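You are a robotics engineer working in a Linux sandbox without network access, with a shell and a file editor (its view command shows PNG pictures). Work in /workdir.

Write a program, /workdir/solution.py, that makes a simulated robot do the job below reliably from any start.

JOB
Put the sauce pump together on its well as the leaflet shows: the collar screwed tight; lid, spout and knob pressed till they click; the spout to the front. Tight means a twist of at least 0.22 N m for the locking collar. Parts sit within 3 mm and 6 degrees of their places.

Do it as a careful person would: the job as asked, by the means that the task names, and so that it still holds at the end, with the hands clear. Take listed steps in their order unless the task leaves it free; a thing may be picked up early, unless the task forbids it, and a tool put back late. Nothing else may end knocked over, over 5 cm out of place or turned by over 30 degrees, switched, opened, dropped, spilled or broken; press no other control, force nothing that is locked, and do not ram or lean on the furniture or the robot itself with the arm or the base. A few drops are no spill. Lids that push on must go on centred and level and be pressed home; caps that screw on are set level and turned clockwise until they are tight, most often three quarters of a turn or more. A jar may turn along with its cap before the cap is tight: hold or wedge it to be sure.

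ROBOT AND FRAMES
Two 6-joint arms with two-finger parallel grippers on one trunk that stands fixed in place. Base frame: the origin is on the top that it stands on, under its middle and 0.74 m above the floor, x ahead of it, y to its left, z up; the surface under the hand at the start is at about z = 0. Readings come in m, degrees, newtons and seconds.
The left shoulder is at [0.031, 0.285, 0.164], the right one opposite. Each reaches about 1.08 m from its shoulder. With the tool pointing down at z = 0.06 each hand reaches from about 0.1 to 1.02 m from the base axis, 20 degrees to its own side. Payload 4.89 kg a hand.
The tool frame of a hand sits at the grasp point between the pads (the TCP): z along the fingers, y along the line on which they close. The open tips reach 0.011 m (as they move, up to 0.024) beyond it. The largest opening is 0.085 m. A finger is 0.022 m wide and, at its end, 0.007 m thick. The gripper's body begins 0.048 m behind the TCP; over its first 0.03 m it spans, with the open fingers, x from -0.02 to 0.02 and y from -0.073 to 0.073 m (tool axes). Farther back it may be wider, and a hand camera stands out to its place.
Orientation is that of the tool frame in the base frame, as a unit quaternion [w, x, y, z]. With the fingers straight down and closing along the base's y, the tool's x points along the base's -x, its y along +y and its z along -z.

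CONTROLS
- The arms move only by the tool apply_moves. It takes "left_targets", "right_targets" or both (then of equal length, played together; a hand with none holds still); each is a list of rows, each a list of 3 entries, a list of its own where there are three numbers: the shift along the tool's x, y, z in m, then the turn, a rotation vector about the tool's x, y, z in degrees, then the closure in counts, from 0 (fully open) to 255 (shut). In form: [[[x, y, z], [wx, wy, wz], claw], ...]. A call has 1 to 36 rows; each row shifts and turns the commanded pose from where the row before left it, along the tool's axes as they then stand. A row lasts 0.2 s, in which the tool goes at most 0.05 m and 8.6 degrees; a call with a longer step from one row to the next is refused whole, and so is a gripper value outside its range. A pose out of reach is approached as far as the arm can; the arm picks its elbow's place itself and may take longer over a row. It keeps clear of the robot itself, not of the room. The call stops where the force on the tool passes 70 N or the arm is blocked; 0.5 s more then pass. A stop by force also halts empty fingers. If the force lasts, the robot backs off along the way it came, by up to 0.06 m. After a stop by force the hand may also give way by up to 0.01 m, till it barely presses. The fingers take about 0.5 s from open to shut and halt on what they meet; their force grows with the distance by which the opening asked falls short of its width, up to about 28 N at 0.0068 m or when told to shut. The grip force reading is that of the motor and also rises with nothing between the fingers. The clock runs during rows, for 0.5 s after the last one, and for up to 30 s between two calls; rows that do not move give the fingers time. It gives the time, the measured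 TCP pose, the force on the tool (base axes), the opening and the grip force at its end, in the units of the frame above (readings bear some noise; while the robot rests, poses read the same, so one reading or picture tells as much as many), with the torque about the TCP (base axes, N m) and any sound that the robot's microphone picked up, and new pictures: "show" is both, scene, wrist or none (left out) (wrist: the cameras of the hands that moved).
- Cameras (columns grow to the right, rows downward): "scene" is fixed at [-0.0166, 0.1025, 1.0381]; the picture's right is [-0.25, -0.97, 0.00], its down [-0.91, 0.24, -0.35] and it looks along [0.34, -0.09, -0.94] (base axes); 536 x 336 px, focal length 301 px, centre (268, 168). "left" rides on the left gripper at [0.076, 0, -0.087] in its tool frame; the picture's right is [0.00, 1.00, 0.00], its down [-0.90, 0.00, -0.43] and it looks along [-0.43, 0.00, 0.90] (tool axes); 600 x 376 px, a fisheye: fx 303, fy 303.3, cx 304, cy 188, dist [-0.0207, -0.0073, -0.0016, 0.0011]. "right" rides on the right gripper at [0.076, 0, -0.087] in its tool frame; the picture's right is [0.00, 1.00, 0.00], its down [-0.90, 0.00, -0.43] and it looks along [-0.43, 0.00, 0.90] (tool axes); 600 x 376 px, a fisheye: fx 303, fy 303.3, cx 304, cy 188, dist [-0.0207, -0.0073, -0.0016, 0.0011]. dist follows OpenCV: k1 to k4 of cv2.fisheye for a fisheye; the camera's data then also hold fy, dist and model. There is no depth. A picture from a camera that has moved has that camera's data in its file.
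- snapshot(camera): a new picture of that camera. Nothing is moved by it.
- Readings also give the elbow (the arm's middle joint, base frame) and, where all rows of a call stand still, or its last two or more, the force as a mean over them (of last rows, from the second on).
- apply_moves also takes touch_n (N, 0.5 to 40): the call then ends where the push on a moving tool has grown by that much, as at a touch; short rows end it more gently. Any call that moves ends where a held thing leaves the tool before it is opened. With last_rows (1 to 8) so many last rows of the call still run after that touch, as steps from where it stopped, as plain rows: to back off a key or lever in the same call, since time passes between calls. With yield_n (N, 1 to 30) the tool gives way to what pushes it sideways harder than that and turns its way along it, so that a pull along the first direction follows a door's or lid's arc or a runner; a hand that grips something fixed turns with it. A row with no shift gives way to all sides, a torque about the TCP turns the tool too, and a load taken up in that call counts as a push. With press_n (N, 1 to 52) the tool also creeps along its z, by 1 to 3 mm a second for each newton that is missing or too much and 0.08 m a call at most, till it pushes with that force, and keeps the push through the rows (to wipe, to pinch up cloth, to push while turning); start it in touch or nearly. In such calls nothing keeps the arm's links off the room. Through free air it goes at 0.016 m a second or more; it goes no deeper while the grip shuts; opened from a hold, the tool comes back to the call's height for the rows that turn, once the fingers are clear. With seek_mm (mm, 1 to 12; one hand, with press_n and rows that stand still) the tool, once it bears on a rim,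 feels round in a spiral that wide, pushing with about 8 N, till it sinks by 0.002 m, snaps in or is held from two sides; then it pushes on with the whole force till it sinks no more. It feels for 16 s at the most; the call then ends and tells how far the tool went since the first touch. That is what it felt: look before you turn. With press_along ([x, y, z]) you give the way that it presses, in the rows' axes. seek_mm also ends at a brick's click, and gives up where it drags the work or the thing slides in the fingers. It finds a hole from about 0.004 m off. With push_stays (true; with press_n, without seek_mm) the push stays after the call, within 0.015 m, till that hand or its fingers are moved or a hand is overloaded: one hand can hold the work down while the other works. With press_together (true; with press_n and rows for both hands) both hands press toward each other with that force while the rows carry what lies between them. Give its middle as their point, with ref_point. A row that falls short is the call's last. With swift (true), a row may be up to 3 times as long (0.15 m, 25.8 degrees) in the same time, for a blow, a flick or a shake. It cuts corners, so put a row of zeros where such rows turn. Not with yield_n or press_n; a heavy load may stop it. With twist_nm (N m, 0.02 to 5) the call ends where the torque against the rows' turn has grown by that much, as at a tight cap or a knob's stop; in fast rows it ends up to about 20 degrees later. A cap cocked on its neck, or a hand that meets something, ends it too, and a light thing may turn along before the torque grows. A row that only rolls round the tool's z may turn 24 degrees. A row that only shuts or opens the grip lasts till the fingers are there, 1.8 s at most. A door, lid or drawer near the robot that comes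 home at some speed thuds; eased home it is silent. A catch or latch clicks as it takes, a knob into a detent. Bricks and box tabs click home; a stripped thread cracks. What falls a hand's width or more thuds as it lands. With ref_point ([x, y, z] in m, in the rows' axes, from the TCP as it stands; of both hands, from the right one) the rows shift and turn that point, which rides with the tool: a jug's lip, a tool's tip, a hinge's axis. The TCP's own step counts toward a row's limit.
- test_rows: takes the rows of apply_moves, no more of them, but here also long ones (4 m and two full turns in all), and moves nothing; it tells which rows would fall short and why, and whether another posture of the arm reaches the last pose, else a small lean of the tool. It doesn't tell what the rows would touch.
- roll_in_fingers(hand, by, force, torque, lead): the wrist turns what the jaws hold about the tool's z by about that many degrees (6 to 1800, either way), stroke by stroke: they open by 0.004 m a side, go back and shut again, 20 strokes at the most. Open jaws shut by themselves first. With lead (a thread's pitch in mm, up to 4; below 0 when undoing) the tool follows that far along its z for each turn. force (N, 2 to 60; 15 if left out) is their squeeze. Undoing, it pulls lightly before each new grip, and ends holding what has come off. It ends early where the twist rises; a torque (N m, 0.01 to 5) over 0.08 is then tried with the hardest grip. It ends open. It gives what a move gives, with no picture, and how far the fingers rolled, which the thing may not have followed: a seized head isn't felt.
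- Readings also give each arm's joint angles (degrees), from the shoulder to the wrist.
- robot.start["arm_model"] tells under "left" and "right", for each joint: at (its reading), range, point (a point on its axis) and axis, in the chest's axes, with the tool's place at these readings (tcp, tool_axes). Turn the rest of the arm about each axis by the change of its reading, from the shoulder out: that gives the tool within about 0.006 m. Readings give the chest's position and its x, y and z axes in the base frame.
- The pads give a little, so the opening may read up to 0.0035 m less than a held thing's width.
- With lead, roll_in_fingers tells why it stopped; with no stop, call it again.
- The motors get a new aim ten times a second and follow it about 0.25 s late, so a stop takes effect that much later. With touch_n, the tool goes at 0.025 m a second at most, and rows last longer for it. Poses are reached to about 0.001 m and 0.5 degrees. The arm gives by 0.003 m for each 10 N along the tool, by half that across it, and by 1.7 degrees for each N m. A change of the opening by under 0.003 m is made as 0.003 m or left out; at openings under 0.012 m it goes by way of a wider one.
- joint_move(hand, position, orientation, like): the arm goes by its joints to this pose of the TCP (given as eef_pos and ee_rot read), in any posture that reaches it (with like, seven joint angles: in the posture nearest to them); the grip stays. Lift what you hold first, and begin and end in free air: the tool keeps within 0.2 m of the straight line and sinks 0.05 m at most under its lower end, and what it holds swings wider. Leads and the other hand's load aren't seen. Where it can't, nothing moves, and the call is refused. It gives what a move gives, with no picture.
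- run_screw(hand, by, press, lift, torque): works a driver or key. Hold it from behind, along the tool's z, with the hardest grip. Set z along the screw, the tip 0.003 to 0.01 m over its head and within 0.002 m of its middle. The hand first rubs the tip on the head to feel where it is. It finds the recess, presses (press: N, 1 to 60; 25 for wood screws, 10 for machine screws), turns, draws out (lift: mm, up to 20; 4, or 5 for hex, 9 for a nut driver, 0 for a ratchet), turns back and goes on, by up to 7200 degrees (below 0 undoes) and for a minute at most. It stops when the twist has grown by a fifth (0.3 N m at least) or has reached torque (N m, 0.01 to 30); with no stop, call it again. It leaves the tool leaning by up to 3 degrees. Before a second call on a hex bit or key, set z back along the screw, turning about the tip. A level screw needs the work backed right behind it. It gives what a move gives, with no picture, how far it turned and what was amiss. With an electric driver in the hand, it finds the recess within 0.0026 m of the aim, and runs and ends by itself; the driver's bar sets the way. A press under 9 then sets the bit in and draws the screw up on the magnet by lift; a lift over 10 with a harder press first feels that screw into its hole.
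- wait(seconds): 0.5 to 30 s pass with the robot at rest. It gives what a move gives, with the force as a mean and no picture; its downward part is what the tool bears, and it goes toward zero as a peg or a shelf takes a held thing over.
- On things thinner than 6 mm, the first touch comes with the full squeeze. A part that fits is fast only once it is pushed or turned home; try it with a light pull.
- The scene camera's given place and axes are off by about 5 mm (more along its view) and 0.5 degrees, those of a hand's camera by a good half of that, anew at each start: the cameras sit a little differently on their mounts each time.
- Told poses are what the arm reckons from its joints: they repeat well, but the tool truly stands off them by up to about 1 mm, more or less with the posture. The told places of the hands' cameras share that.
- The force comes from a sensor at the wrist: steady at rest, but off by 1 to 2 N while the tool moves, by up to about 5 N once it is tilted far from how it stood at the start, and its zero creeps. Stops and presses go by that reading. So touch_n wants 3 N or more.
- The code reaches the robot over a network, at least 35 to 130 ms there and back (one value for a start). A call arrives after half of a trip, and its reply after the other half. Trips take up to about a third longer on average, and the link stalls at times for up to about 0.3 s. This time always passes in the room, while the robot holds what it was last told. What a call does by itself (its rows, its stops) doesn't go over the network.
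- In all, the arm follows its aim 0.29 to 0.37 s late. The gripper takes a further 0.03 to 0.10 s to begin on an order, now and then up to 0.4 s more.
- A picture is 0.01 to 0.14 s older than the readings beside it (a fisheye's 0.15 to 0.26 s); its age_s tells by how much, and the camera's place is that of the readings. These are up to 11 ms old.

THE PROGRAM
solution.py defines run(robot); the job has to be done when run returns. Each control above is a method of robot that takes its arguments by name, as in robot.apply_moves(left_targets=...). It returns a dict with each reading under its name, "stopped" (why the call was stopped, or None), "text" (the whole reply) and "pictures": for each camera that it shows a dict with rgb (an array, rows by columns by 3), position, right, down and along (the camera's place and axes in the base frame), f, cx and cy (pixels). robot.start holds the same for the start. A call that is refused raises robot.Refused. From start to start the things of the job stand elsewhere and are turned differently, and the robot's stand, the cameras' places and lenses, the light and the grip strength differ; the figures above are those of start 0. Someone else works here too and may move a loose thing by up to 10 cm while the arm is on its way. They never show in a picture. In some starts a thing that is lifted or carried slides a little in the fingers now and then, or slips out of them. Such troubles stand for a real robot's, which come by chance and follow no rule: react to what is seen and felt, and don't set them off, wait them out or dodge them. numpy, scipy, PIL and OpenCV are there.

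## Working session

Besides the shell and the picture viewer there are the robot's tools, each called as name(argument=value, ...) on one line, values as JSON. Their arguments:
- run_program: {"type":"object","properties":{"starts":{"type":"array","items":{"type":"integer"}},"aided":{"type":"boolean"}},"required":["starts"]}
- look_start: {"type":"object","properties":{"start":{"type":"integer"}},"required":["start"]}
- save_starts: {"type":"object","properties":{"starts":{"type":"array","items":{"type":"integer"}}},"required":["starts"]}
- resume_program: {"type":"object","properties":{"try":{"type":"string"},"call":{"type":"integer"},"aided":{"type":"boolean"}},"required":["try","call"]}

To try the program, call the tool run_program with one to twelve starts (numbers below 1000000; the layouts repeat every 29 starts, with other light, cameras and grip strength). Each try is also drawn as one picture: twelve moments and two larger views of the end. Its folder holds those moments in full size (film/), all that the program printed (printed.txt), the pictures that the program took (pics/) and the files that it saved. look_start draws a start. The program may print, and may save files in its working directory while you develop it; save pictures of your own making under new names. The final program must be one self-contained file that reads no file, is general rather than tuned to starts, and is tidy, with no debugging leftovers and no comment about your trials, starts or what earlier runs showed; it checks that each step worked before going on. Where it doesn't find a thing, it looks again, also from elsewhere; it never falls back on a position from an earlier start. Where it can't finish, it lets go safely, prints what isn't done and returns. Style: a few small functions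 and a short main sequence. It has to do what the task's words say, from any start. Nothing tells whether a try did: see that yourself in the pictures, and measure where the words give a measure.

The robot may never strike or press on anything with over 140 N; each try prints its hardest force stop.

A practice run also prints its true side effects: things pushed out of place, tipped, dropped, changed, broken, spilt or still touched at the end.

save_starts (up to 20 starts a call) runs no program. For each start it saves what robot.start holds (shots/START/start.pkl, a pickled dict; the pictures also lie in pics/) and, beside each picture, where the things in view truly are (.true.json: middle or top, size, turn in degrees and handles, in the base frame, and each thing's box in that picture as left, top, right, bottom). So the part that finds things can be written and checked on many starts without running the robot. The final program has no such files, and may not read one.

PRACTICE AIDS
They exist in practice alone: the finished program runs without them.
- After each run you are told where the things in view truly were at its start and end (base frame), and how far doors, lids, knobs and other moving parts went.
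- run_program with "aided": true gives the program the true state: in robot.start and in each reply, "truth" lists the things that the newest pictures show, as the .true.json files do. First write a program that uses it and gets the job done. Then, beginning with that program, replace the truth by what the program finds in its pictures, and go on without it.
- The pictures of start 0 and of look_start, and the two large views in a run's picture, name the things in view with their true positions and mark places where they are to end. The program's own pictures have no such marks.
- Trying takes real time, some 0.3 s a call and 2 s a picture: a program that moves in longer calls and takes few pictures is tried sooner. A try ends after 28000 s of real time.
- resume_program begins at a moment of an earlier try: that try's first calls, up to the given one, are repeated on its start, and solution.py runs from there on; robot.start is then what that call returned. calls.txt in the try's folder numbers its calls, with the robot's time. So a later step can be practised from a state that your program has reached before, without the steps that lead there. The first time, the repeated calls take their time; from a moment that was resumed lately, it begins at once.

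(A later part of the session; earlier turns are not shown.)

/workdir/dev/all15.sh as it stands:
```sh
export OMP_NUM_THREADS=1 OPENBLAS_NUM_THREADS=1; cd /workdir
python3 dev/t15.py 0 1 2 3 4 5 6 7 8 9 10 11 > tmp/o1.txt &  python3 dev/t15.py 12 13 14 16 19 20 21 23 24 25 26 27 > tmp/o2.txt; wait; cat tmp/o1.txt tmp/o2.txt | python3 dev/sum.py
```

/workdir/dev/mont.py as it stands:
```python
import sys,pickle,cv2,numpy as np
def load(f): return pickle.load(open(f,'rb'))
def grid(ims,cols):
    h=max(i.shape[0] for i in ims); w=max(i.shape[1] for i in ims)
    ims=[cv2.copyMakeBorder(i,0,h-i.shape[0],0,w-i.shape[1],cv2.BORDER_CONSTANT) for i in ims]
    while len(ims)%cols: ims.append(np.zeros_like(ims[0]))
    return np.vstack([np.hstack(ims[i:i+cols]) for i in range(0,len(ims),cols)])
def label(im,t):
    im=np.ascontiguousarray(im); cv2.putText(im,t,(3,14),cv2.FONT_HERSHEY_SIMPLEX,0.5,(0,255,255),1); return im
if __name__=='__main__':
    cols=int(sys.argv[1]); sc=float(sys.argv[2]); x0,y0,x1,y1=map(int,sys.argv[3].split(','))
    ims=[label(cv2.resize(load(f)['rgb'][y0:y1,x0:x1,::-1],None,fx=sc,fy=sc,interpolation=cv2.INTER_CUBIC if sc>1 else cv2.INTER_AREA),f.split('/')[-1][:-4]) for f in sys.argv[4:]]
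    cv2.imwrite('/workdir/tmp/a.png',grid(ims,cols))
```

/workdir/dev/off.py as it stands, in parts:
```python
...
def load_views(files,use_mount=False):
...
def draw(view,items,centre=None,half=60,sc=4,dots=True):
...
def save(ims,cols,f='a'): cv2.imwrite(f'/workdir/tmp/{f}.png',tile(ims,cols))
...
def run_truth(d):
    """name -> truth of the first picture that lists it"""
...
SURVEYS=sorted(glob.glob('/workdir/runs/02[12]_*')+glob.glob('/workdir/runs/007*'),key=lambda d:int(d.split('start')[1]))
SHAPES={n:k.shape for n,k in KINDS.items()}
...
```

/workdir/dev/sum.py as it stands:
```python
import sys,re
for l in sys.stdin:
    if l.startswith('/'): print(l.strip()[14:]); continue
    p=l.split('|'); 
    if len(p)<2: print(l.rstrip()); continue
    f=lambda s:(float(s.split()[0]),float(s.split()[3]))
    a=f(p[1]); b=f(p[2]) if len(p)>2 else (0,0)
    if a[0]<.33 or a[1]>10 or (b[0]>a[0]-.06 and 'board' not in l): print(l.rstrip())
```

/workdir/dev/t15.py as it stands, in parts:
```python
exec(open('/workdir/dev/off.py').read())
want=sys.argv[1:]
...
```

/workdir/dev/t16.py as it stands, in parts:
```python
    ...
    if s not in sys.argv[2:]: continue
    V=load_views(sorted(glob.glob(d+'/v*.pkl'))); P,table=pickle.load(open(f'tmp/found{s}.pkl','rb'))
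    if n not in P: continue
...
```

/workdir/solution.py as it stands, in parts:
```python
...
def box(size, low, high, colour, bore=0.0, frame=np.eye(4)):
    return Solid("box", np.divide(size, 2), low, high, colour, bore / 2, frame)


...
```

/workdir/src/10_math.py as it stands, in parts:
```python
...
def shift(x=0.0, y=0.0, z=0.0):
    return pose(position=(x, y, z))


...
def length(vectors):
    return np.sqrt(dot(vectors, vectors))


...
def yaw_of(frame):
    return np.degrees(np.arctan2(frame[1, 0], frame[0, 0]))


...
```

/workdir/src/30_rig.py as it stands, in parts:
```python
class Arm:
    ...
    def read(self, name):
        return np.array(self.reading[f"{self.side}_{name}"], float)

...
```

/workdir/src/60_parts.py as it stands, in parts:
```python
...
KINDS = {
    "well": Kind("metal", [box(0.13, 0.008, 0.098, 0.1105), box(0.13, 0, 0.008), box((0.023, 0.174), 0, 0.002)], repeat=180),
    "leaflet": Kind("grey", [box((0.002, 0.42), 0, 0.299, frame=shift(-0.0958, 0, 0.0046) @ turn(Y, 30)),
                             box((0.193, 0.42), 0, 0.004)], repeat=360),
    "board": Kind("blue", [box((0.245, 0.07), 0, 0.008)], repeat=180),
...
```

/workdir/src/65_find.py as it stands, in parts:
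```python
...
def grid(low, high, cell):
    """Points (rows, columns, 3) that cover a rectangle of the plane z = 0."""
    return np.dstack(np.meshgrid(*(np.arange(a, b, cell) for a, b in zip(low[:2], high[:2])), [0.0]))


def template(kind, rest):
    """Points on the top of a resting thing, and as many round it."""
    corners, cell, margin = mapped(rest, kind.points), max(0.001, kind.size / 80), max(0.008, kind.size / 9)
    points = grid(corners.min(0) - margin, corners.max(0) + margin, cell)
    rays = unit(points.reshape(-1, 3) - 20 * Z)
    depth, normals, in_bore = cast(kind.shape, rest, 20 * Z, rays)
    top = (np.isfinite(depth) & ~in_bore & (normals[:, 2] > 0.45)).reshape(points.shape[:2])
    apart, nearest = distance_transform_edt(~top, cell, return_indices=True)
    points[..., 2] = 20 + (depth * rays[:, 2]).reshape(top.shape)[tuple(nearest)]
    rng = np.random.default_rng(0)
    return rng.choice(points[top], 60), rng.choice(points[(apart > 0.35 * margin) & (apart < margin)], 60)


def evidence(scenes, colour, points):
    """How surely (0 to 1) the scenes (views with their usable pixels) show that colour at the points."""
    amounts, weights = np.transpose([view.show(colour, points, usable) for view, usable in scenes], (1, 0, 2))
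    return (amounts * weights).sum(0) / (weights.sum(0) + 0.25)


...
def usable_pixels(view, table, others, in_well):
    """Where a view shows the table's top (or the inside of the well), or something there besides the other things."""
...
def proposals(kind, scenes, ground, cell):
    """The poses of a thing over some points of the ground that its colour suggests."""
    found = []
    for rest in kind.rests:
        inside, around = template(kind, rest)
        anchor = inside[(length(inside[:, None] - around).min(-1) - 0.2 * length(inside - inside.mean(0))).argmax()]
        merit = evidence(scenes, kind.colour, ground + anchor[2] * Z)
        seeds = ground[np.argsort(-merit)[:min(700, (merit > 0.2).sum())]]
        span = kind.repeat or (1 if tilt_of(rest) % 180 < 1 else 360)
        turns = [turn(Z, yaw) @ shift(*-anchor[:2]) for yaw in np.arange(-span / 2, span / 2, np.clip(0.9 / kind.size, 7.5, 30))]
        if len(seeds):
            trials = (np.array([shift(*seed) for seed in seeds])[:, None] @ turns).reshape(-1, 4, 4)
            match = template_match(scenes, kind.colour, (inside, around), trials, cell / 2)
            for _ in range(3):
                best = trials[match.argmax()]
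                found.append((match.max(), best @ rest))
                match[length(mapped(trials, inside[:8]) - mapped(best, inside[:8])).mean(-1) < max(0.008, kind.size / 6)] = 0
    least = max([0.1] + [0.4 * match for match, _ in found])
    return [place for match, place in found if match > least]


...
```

```bash
cd /workdir && python3 - <<'E'
s=open('src/65_find.py').read()
s=s.replace('''    """Points on the top of a resting thing, and as many round it."""''','''    """Points on the top of a resting thing, the first well in from its edges, and as many round it."""''')
s=s.replace('''    rng = np.random.default_rng(0)
    return rng.choice(points[top], 60), rng.choice(points[(apart > 0.35 * margin) & (apart < margin)], 60)
''','''    rng, heights = np.random.default_rng(0), points[top][:, 2]
    anchor = points[top][(distance_transform_edt(top, cell)[top] - np.abs(heights - np.percentile(heights, 25))).argmax()]
    return np.vstack([anchor, rng.choice(points[top], 59)]), rng.choice(points[(apart > 0.35 * margin) & (apart < margin)], 60)
''')
s=s.replace('''        anchor = inside[(length(inside[:, None] - around).min(-1) - 0.2 * length(inside - inside.mean(0))).argmax()]
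        merit = evidence(scenes, kind.colour, ground + anchor[2] * Z)''','''        merit = evidence(scenes, kind.colour, ground + inside[0, 2] * Z)''').replace("shift(*-anchor[:2])","shift(*-inside[0, :2])")
s=s.replace("min(700, (merit > 0.2).sum())","min(1000, (merit > 0.15).sum())")
open('src/65_find.py','w').write(s)
s=open('src/60_parts.py').read()
L=s.split('\n'); i=[k for k,l in enumerate(L) if l.startswith('    "well"')][0]
L[i:i+3]=L[i+1:i+3]+[L[i]]
open('src/60_parts.py','w').write('\n'.join(L))
E
bash dev/all15.sh
```

```text
007_start0 10 [-0.06 -0.74  0.72  0.72]
  plunger     1.6s  | 0.37 (0.41,0.33) err 5 t0 | 0.33 (0.48,0.22) err 312 t0
021_start1 13 [-0.06   -0.5859  0.72    0.88  ]
021_start2 13 [-0.0781 -0.74    0.72    0.74  ]
  leaflet     1.2s  | 0.36 (0.56,0.24) err 4 t0 | 0.32 (0.49,0.20) err 37 t0
  plunger     2.4s  | 0.32 (0.32,0.33) err 8 t0 | 0.29 (0.45,0.18) err 286 t0
  spring      1.1s  | 0.14 (0.14,0.13) err 521 t90 | 0.13 (0.15,0.12) err 535 t90
007_start3 11 [-0.06 -0.5   0.72  0.82]
021_start4 13 [-0.06 -0.78  0.72  0.68]
021_start5 13 [-0.12 -0.68  0.68  0.78]
  spring      1.3s  | 0.30 (0.43,0.21) err 20 t90 | 0.17 (0.21,0.14) err 527 t0
  ball        0.5s  | 0.27 (0.45,0.16) err 191 t0 | 0.20 (0.28,0.15) err 265 t0
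021_start6 13 [-0.06 -0.6   0.72  0.88]
021_start7 13 [-0.08 -0.5   0.72  1.  ]
021_start8 13 [-0.06 -0.58  0.72  0.88]
  leaflet     1.1s  | 0.30 (0.43,0.21) err 66 t0 | 0.26 (0.39,0.18) err 65 t0
  ring        0.7s  | 0.48 (0.54,0.43) err 3 t0 | 0.48 (0.58,0.40) err 5 t0
  spout       4.7s  | 0.18 (0.31,0.11) err 432 t90 | 0.14 (0.11,0.18) err 524 t0
  barrel      1.9s  | 0.20 (0.14,0.29) err 308 t87 | 0.19 (0.26,0.14) err 144 t0
  plunger     1.8s  | 0.22 (0.30,0.16) err 208 t0 | 0.20 (0.29,0.13) err 268 t0
  spring      1.2s  | 0.36 (0.47,0.28) err 254 t90 | 0.36 (0.42,0.30) err 260 t90
  ball        0.5s  | 0.33 (0.45,0.25) err 81 t0 | 0.24 (0.31,0.19) err 144 t0
021_start9 13 [-0.06 -0.58  0.72  0.88]
021_start10 13 [-0.12 -0.64  0.68  0.84]
  ring        0.7s  | 0.45 (0.49,0.41) err 2 t0 | 0.44 (0.52,0.37) err 5 t90
  spout       5.1s  | 0.39 (0.51,0.30) err 4 t90 | 0.39 (0.60,0.25) err 11 t0
  spring      1.4s  | 0.20 (0.22,0.17) err 540 t90 | 0.18 (0.32,0.10) err 123 t0
  ball        0.5s  | 0.35 (0.49,0.25) err 299 t0 | 0.29 (0.51,0.16) err 195 t0
021_start11 13 [-0.12 -0.7   0.68  0.78]
  spring      1.2s  | 0.27 (0.40,0.18) err 16 t90 | 0.10 (0.04,0.24) err 239 t90
021_start12 13 [-0.06 -0.78  0.72  0.68]
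  collar      0.6s  | 0.47 (0.58,0.37) err 5 t0 | 0.42 (0.45,0.39) err 6 t0
021_start13 13 [-0.06 -0.78  0.72  0.7 ]
022_start14 13 [-0.06 -0.68  0.72  0.78]
022_start16 8 [-0.12 -0.94  0.66  0.54]
  ball        0.4s  | 0.24 (0.30,0.19) err 387 t0 | 0.19 (0.19,0.19) err 597 t0
022_start19 13 [-0.08 -0.68  0.72  0.78]
  leaflet     1.0s  | 0.34 (0.47,0.25) err 46 t0 | 0.30 (0.40,0.23) err 83 t0
  knob        1.6s  | 0.63 (0.74,0.54) err 10 t0 | 0.59 (0.67,0.53) err 9 t62
022_start20 7 [-0.08 -0.48  0.72  0.88]
  leaflet     0.8s  | 0.30 (0.33,0.27) err 6 t0 | 0.27 (0.33,0.22) err 72 t0
  spout       4.4s  | 0.23 (0.39,0.13) err 198 t90 | 0.22 (0.35,0.13) err 264 t90
  plunger     1.9s  | 0.36 (0.22,0.59) err 324 t93 | 0.22 (0.26,0.18) err 288 t0
  ball        0.3s  | 0.30 (0.57,0.15) err 346 t0 | 0.22 (0.49,0.10) err 505 t0
022_start21 13 [-0.06 -0.74  0.72  0.74]
  leaflet     1.0s  | 0.44 (0.65,0.29) err 7 t0 | 0.41 (0.58,0.29) err 37 t0
  knob        1.6s  | 0.55 (0.63,0.49) err 7 t0 | 0.54 (0.67,0.44) err 3 t180
  ring        0.6s  | 0.55 (0.66,0.45) err 8 t0 | 0.54 (0.70,0.42) err 6 t0
  ball        0.5s  | 0.19 (0.22,0.17) err 326 t0 | 0.17 (0.33,0.09) err 176 t0
022_start23 2 [ 0.16 -0.88  0.66  0.16]
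  spout       0.8s  | 0.18 (0.14,0.24) err 24 t0 | 0.14 (0.07,0.29) err 11 t90
  barrel      0.4s  | 0.16 (0.17,0.15) err 448 t0 | 0.04 (0.01,0.17) err 404 t87
  spring      0.4s  | 0.14 (0.14,0.13) err 437 t90 | 0.13 (0.11,0.16) err 893 t90
007_start24 11 [-0.12 -0.6   0.68  0.88]
  collar      0.5s  | 0.51 (0.67,0.38) err 5 t0 | 0.49 (0.65,0.37) err 7 t0
  spout       5.0s  | 0.35 (0.46,0.27) err 496 t0 | 0.35 (0.48,0.26) err 8 t0
  barrel      2.4s  | 0.14 (0.11,0.16) err 486 t87 | 0.12 (0.26,0.06) err 774 t0
  ball        0.5s  | 0.28 (0.39,0.20) err 397 t0 | 0.28 (0.38,0.20) err 395 t0
022_start25 13 [-0.06 -0.6   0.72  0.88]
022_start26 13 [-0.08 -0.58  0.72  0.88]
  plunger     2.2s  | 0.26 (0.38,0.18) err 137 t0 | 0.22 (0.30,0.16) err 136 t0
  spring      1.4s  | 0.18 (0.15,0.21) err 232 t90 | 0.16 (0.18,0.13) err 369 t90
  ball        0.5s  | 0.40 (0.64,0.25) err 325 t0 | 0.22 (0.40,0.12) err 426 t0
022_start27 10 [-0.06 -0.58  0.72  0.86]
  ball        0.4s  | 0.39 (0.68,0.22) err 3 t0 | 0.37 (0.38,0.37) err 100 t0
```

```bash
cd /workdir && cat > dev/t19.py <<'E'
exec(open('/workdir/dev/off.py').read())
ims=[]
for s in sys.argv[2:]:
    d=[d for d in SURVEYS if d.split('start')[1]==s][-1]
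    V=load_views(sorted(glob.glob(d+'/v*.pkl'))); T=run_truth(d); P,table=pickle.load(open(f'tmp/found{s}.pkl','rb'))
    names=list(KINDS); n=sys.argv[1]
    others={k:p for k,p in P.items() if names.index(k)<names.index(n) and k not in BOARDS}
    sc=[(v,usable_pixels(v,table,others,False)) for v in V]
    G=grid((-.1,-.8),(.75,.9),.003)
    for z in (.015,.05):
        e=evidence(sc,'grey',G.reshape(-1,3)+z*Z).reshape(G.shape[:2])
        im=np.dstack([(e*255).clip(0,255).astype(np.uint8)]*3)
        for k in ('spring','ball','spout','plunger','barrel'):
            if k in T:
                c=((np.array(T[k]['centre'][:2])-(-.1,-.8))/.003).astype(int); cv2.circle(im,tuple(c.tolist()),14,(0,255,0),1); cv2.putText(im,k[:3],(int(c[0])+14,int(c[1])),0,.4,(0,255,0))
        ims.append(label(im,s))
save(ims,6)
E
python3 dev/t19.py spout 2 5 8 26 24 10
```

```text
(no output)
```

View /workdir/tmp/a.png

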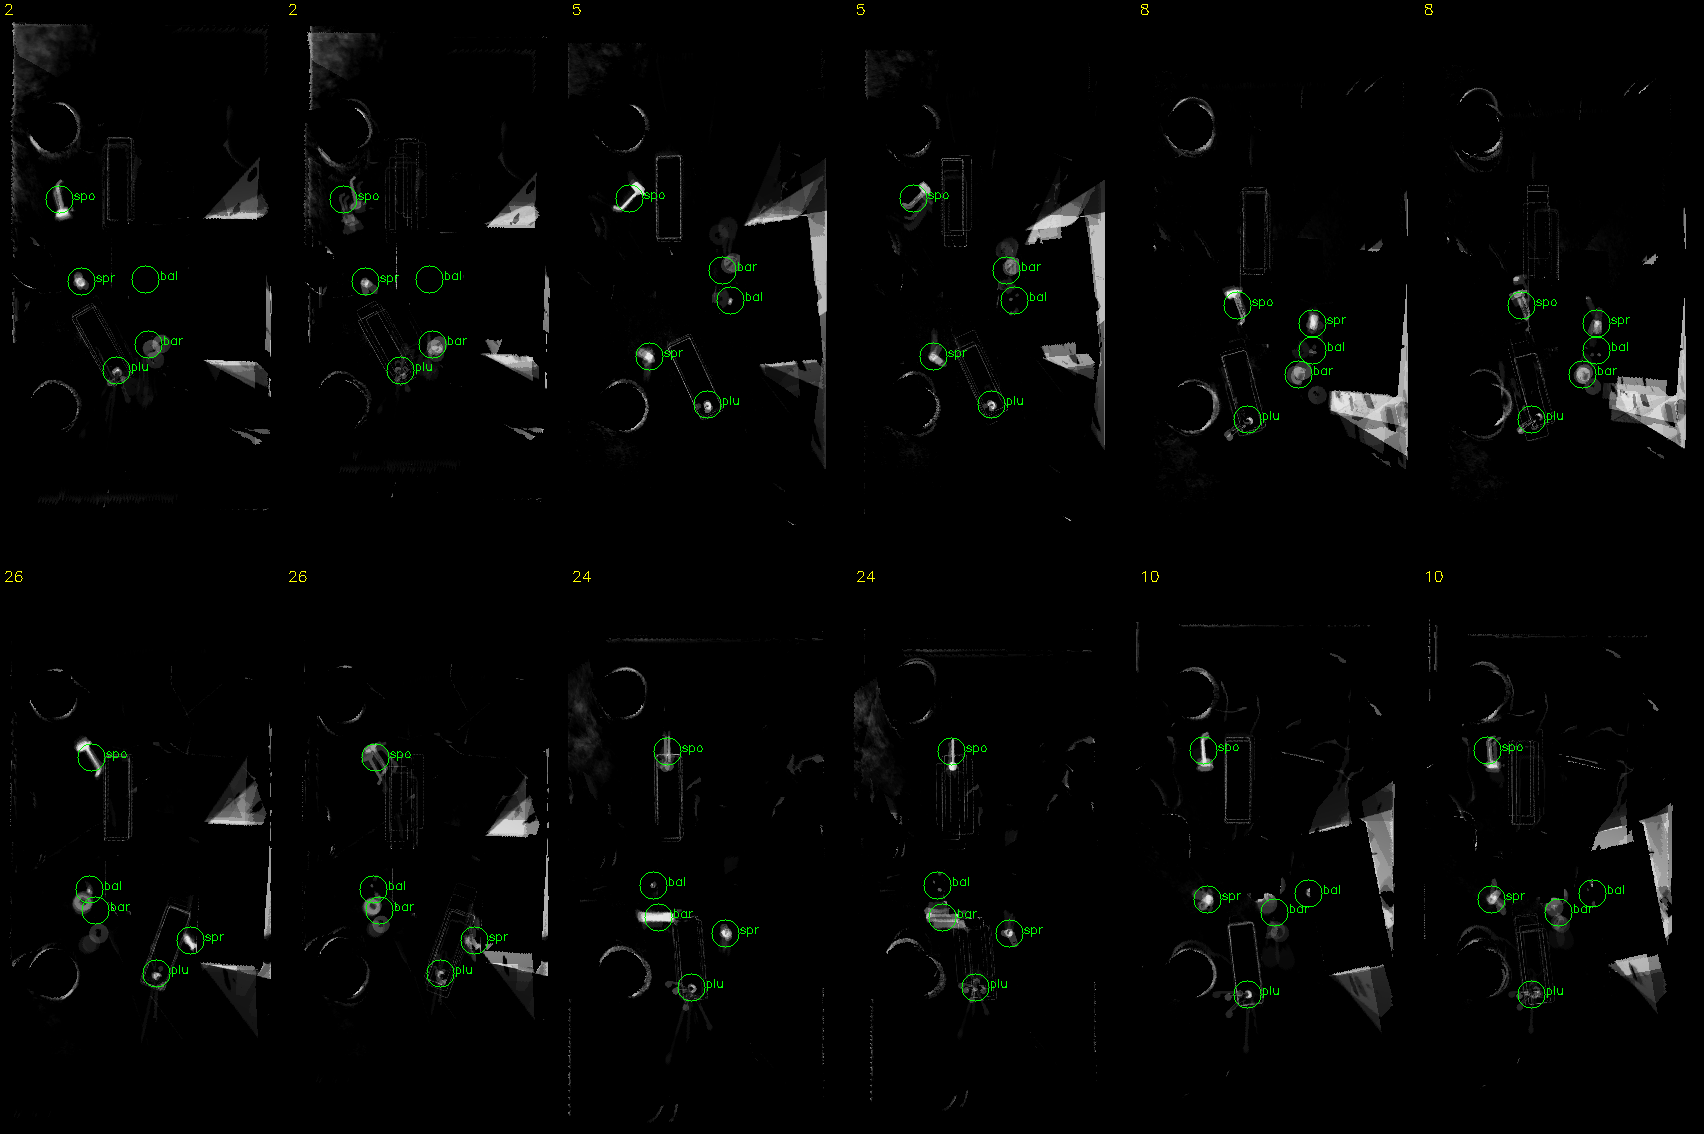

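```bash
cd /workdir && cat > dev/t20.py <<'E'
exec(open('/workdir/dev/off.py').read())
ims=[]
for s in sys.argv[1:]:
    d=[d for d in SURVEYS if d.split('start')[1]==s][-1]
    V=load_views(sorted(glob.glob(d+'/v*.pkl'))); T=run_truth(d); P,table=pickle.load(open(f'tmp/found{s}.pkl','rb'))
    print(P['leaflet'][:3,3],yaw_of(P['leaflet']),T['leaflet'])
    others={k:p for k,p in P.items() if k in('leaflet','well','lid')}
    V.sort(key=lambda v:-((v.colours['grey']>128)&(usable_pixels(v,table,others,False)>0)).sum())
    for v in V[:3]:
        im=draw(v,[(SHAPES['leaflet'],P['leaflet'])],sc=1); u=usable_pixels(v,table,others,False)
        im[u==0]=im[u==0]*(1,.7,.7); ims.append(im)
save(ims,3)
E
python3 dev/t20.py 2 5 10
```

```text
[ 0.5972  0.0678 -0.0007] -178.40885746882836 {'name': 'leaflet', 'centre': [0.6, 0.065, 0.133], 'size': [0.42, 0.193, 0.265], 'yaw': -89.0, 'tilt': 0, 'foot_top_z': [0.0, 0.265]}
[ 0.5411  0.0729 -0.0005] 173.90239056868742 {'name': 'leaflet', 'centre': [0.542, 0.072, 0.133], 'size': [0.42, 0.193, 0.265], 'yaw': -96.0, 'tilt': 0, 'foot_top_z': [0.0, 0.265]}
[0.53   0.1946 0.0029] 168.72165428804487 {'name': 'leaflet', 'centre': [0.526, 0.197, 0.133], 'size': [0.42, 0.193, 0.265], 'yaw': -101.0, 'tilt': 0, 'foot_top_z': [0.0, 0.265]}
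```

View /workdir/tmp/a.png

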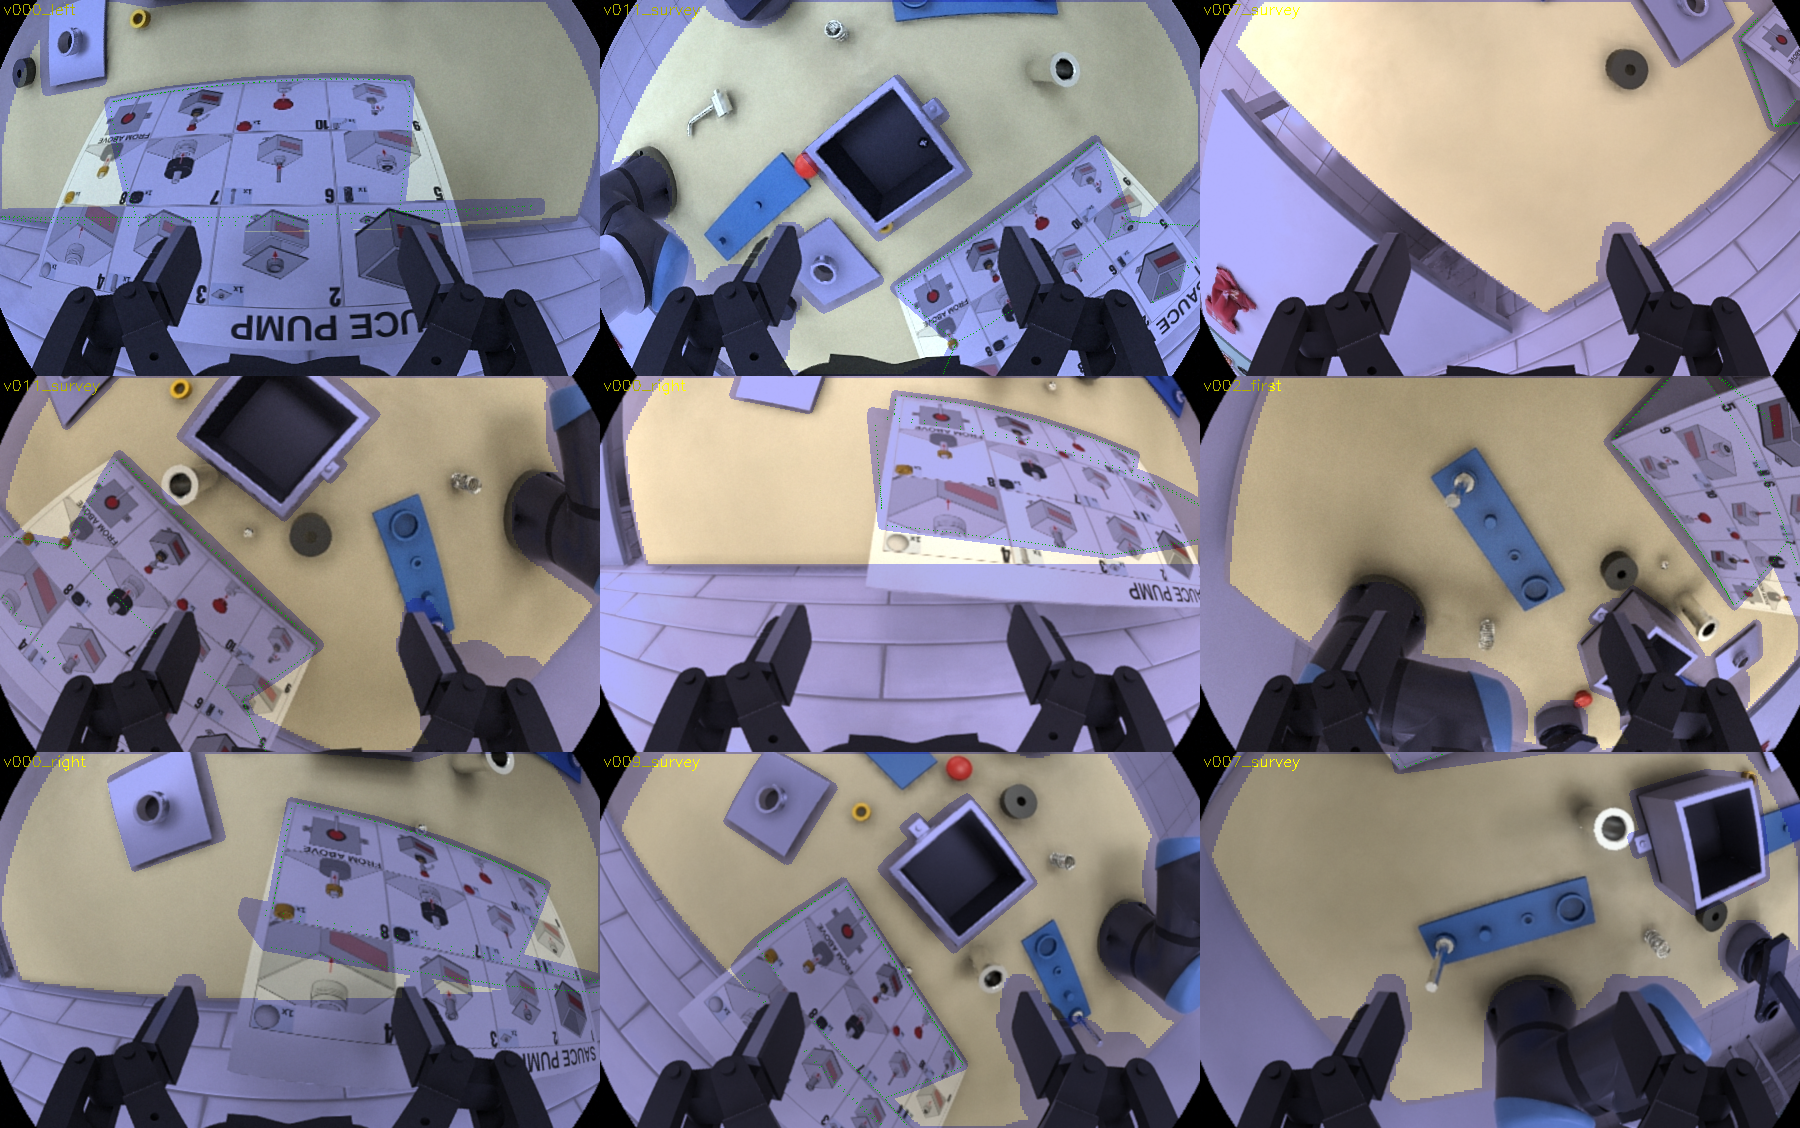

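```bash
cd /workdir && python3 - <<'E'
s=open('src/60_parts.py').read()
s=s.replace("box((0.193, 0.42), 0, 0.004)], repeat=360)","box((0.193, 0.42), 0, 0.004)], span=90)").replace("0, 0.002)], repeat=180)","0, 0.002)], span=90)").replace("repeat","span")
s=s.replace("span: the turn after which it looks the same","span: the range of its headings (0 if round)")
open('src/60_parts.py','w').write(s)
s=open('src/65_find.py').read().replace("kind.repeat","kind.span")
open('src/65_find.py','w').write(s)
E
bash dev/all15.sh
```

```text
007_start0 10 [-0.06 -0.74  0.72  0.72]
  plunger     1.6s  | 0.37 (0.41,0.33) err 5 t0 | 0.33 (0.48,0.22) err 312 t0
021_start1 13 [-0.06   -0.5859  0.72    0.88  ]
021_start2 13 [-0.0781 -0.74    0.72    0.74  ]
  plunger     2.8s  | 0.32 (0.32,0.33) err 8 t0 | 0.29 (0.45,0.18) err 286 t0
007_start3 11 [-0.06 -0.5   0.72  0.82]
021_start4 13 [-0.06 -0.78  0.72  0.68]
021_start5 13 [-0.12 -0.68  0.68  0.78]
021_start6 13 [-0.06 -0.6   0.72  0.88]
021_start7 13 [-0.08 -0.5   0.72  1.  ]
021_start8 13 [-0.06 -0.58  0.72  0.88]
  ring        0.6s  | 0.48 (0.54,0.43) err 3 t0 | 0.48 (0.58,0.40) err 5 t0
  spout       5.3s  | 0.33 (0.39,0.28) err 8 t90 | 0.30 (0.36,0.25) err 10 t90
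  barrel      2.6s  | 0.48 (0.70,0.33) err 5 t0 | 0.46 (0.63,0.33) err 4 t0
  ball        0.5s  | 0.23 (0.30,0.18) err 692 t0 | 0.23 (0.39,0.13) err 399 t0
021_start9 13 [-0.06 -0.58  0.72  0.88]
021_start10 13 [-0.12 -0.64  0.68  0.84]
  ring        0.7s  | 0.45 (0.49,0.41) err 2 t0 | 0.44 (0.52,0.37) err 5 t90
  spout       5.3s  | 0.39 (0.51,0.30) err 4 t90 | 0.39 (0.60,0.25) err 11 t0
  ball        0.6s  | 0.29 (0.51,0.16) err 195 t0 | 0.25 (0.33,0.19) err 1 t0
021_start11 13 [-0.12 -0.7   0.68  0.78]
021_start12 13 [-0.06 -0.78  0.72  0.68]
  collar      0.6s  | 0.47 (0.58,0.37) err 5 t0 | 0.42 (0.45,0.39) err 6 t0
  spout       5.6s  | 0.35 (0.43,0.29) err 8 t90 | 0.31 (0.43,0.22) err 12 t0
021_start13 13 [-0.06 -0.78  0.72  0.7 ]
022_start14 13 [-0.06 -0.68  0.72  0.78]
022_start16 8 [-0.12 -0.94  0.66  0.54]
  ball        0.4s  | 0.32 (0.45,0.22) err 6 t0 | 0.23 (0.26,0.21) err 636 t0
022_start19 13 [-0.08 -0.68  0.72  0.78]
  knob        1.6s  | 0.63 (0.74,0.54) err 10 t0 | 0.59 (0.67,0.53) err 9 t62
022_start20 7 [-0.08 -0.48  0.72  0.88]
  spout       3.5s  | 0.20 (0.17,0.23) err 58 t0 | 0.18 (0.14,0.22) err 53 t0
  plunger     1.5s  | 0.40 (0.40,0.40) err 18 t0 | 0.36 (0.22,0.59) err 324 t93
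  spring      1.3s  | 0.35 (0.47,0.26) err 6 t0 | 0.33 (0.26,0.42) err 115 t0
022_start21 13 [-0.06 -0.74  0.72  0.74]
  knob        1.6s  | 0.55 (0.63,0.49) err 7 t0 | 0.54 (0.67,0.44) err 3 t180
  ring        0.7s  | 0.55 (0.66,0.45) err 8 t0 | 0.54 (0.70,0.42) err 6 t0
  ball        0.5s  | 0.21 (0.25,0.18) err 492 t0 | 0.18 (0.29,0.12) err 494 t0
022_start23 2 [ 0.16 -0.88  0.66  0.16]
  spout       0.9s  | 0.18 (0.14,0.24) err 24 t0 | 0.14 (0.07,0.29) err 11 t90
  barrel      0.4s  | 0.16 (0.17,0.15) err 448 t0 | 0.04 (0.01,0.17) err 404 t87
  spring      0.4s  | 0.14 (0.14,0.13) err 437 t90 | 0.13 (0.11,0.16) err 893 t90
007_start24 11 [-0.12 -0.6   0.68  0.88]
  collar      0.6s  | 0.51 (0.67,0.38) err 5 t0 | 0.49 (0.65,0.37) err 7 t0
  spout       5.3s  | 0.35 (0.46,0.27) err 496 t0 | 0.35 (0.48,0.26) err 8 t0
  barrel      2.4s  | 0.14 (0.11,0.16) err 486 t87 | 0.12 (0.26,0.06) err 774 t0
  ball        0.5s  | 0.28 (0.39,0.20) err 397 t0 | 0.28 (0.38,0.20) err 395 t0
022_start25 13 [-0.06 -0.6   0.72  0.88]
022_start26 13 [-0.08 -0.58  0.72  0.88]
  ball        0.6s  | 0.32 (0.55,0.19) err 4 t0 | 0.23 (0.36,0.15) err 320 t0
022_start27 10 [-0.06 -0.58  0.72  0.86]
  ball        0.4s  | 0.39 (0.68,0.22) err 3 t0 | 0.37 (0.38,0.37) err 100 t0
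```

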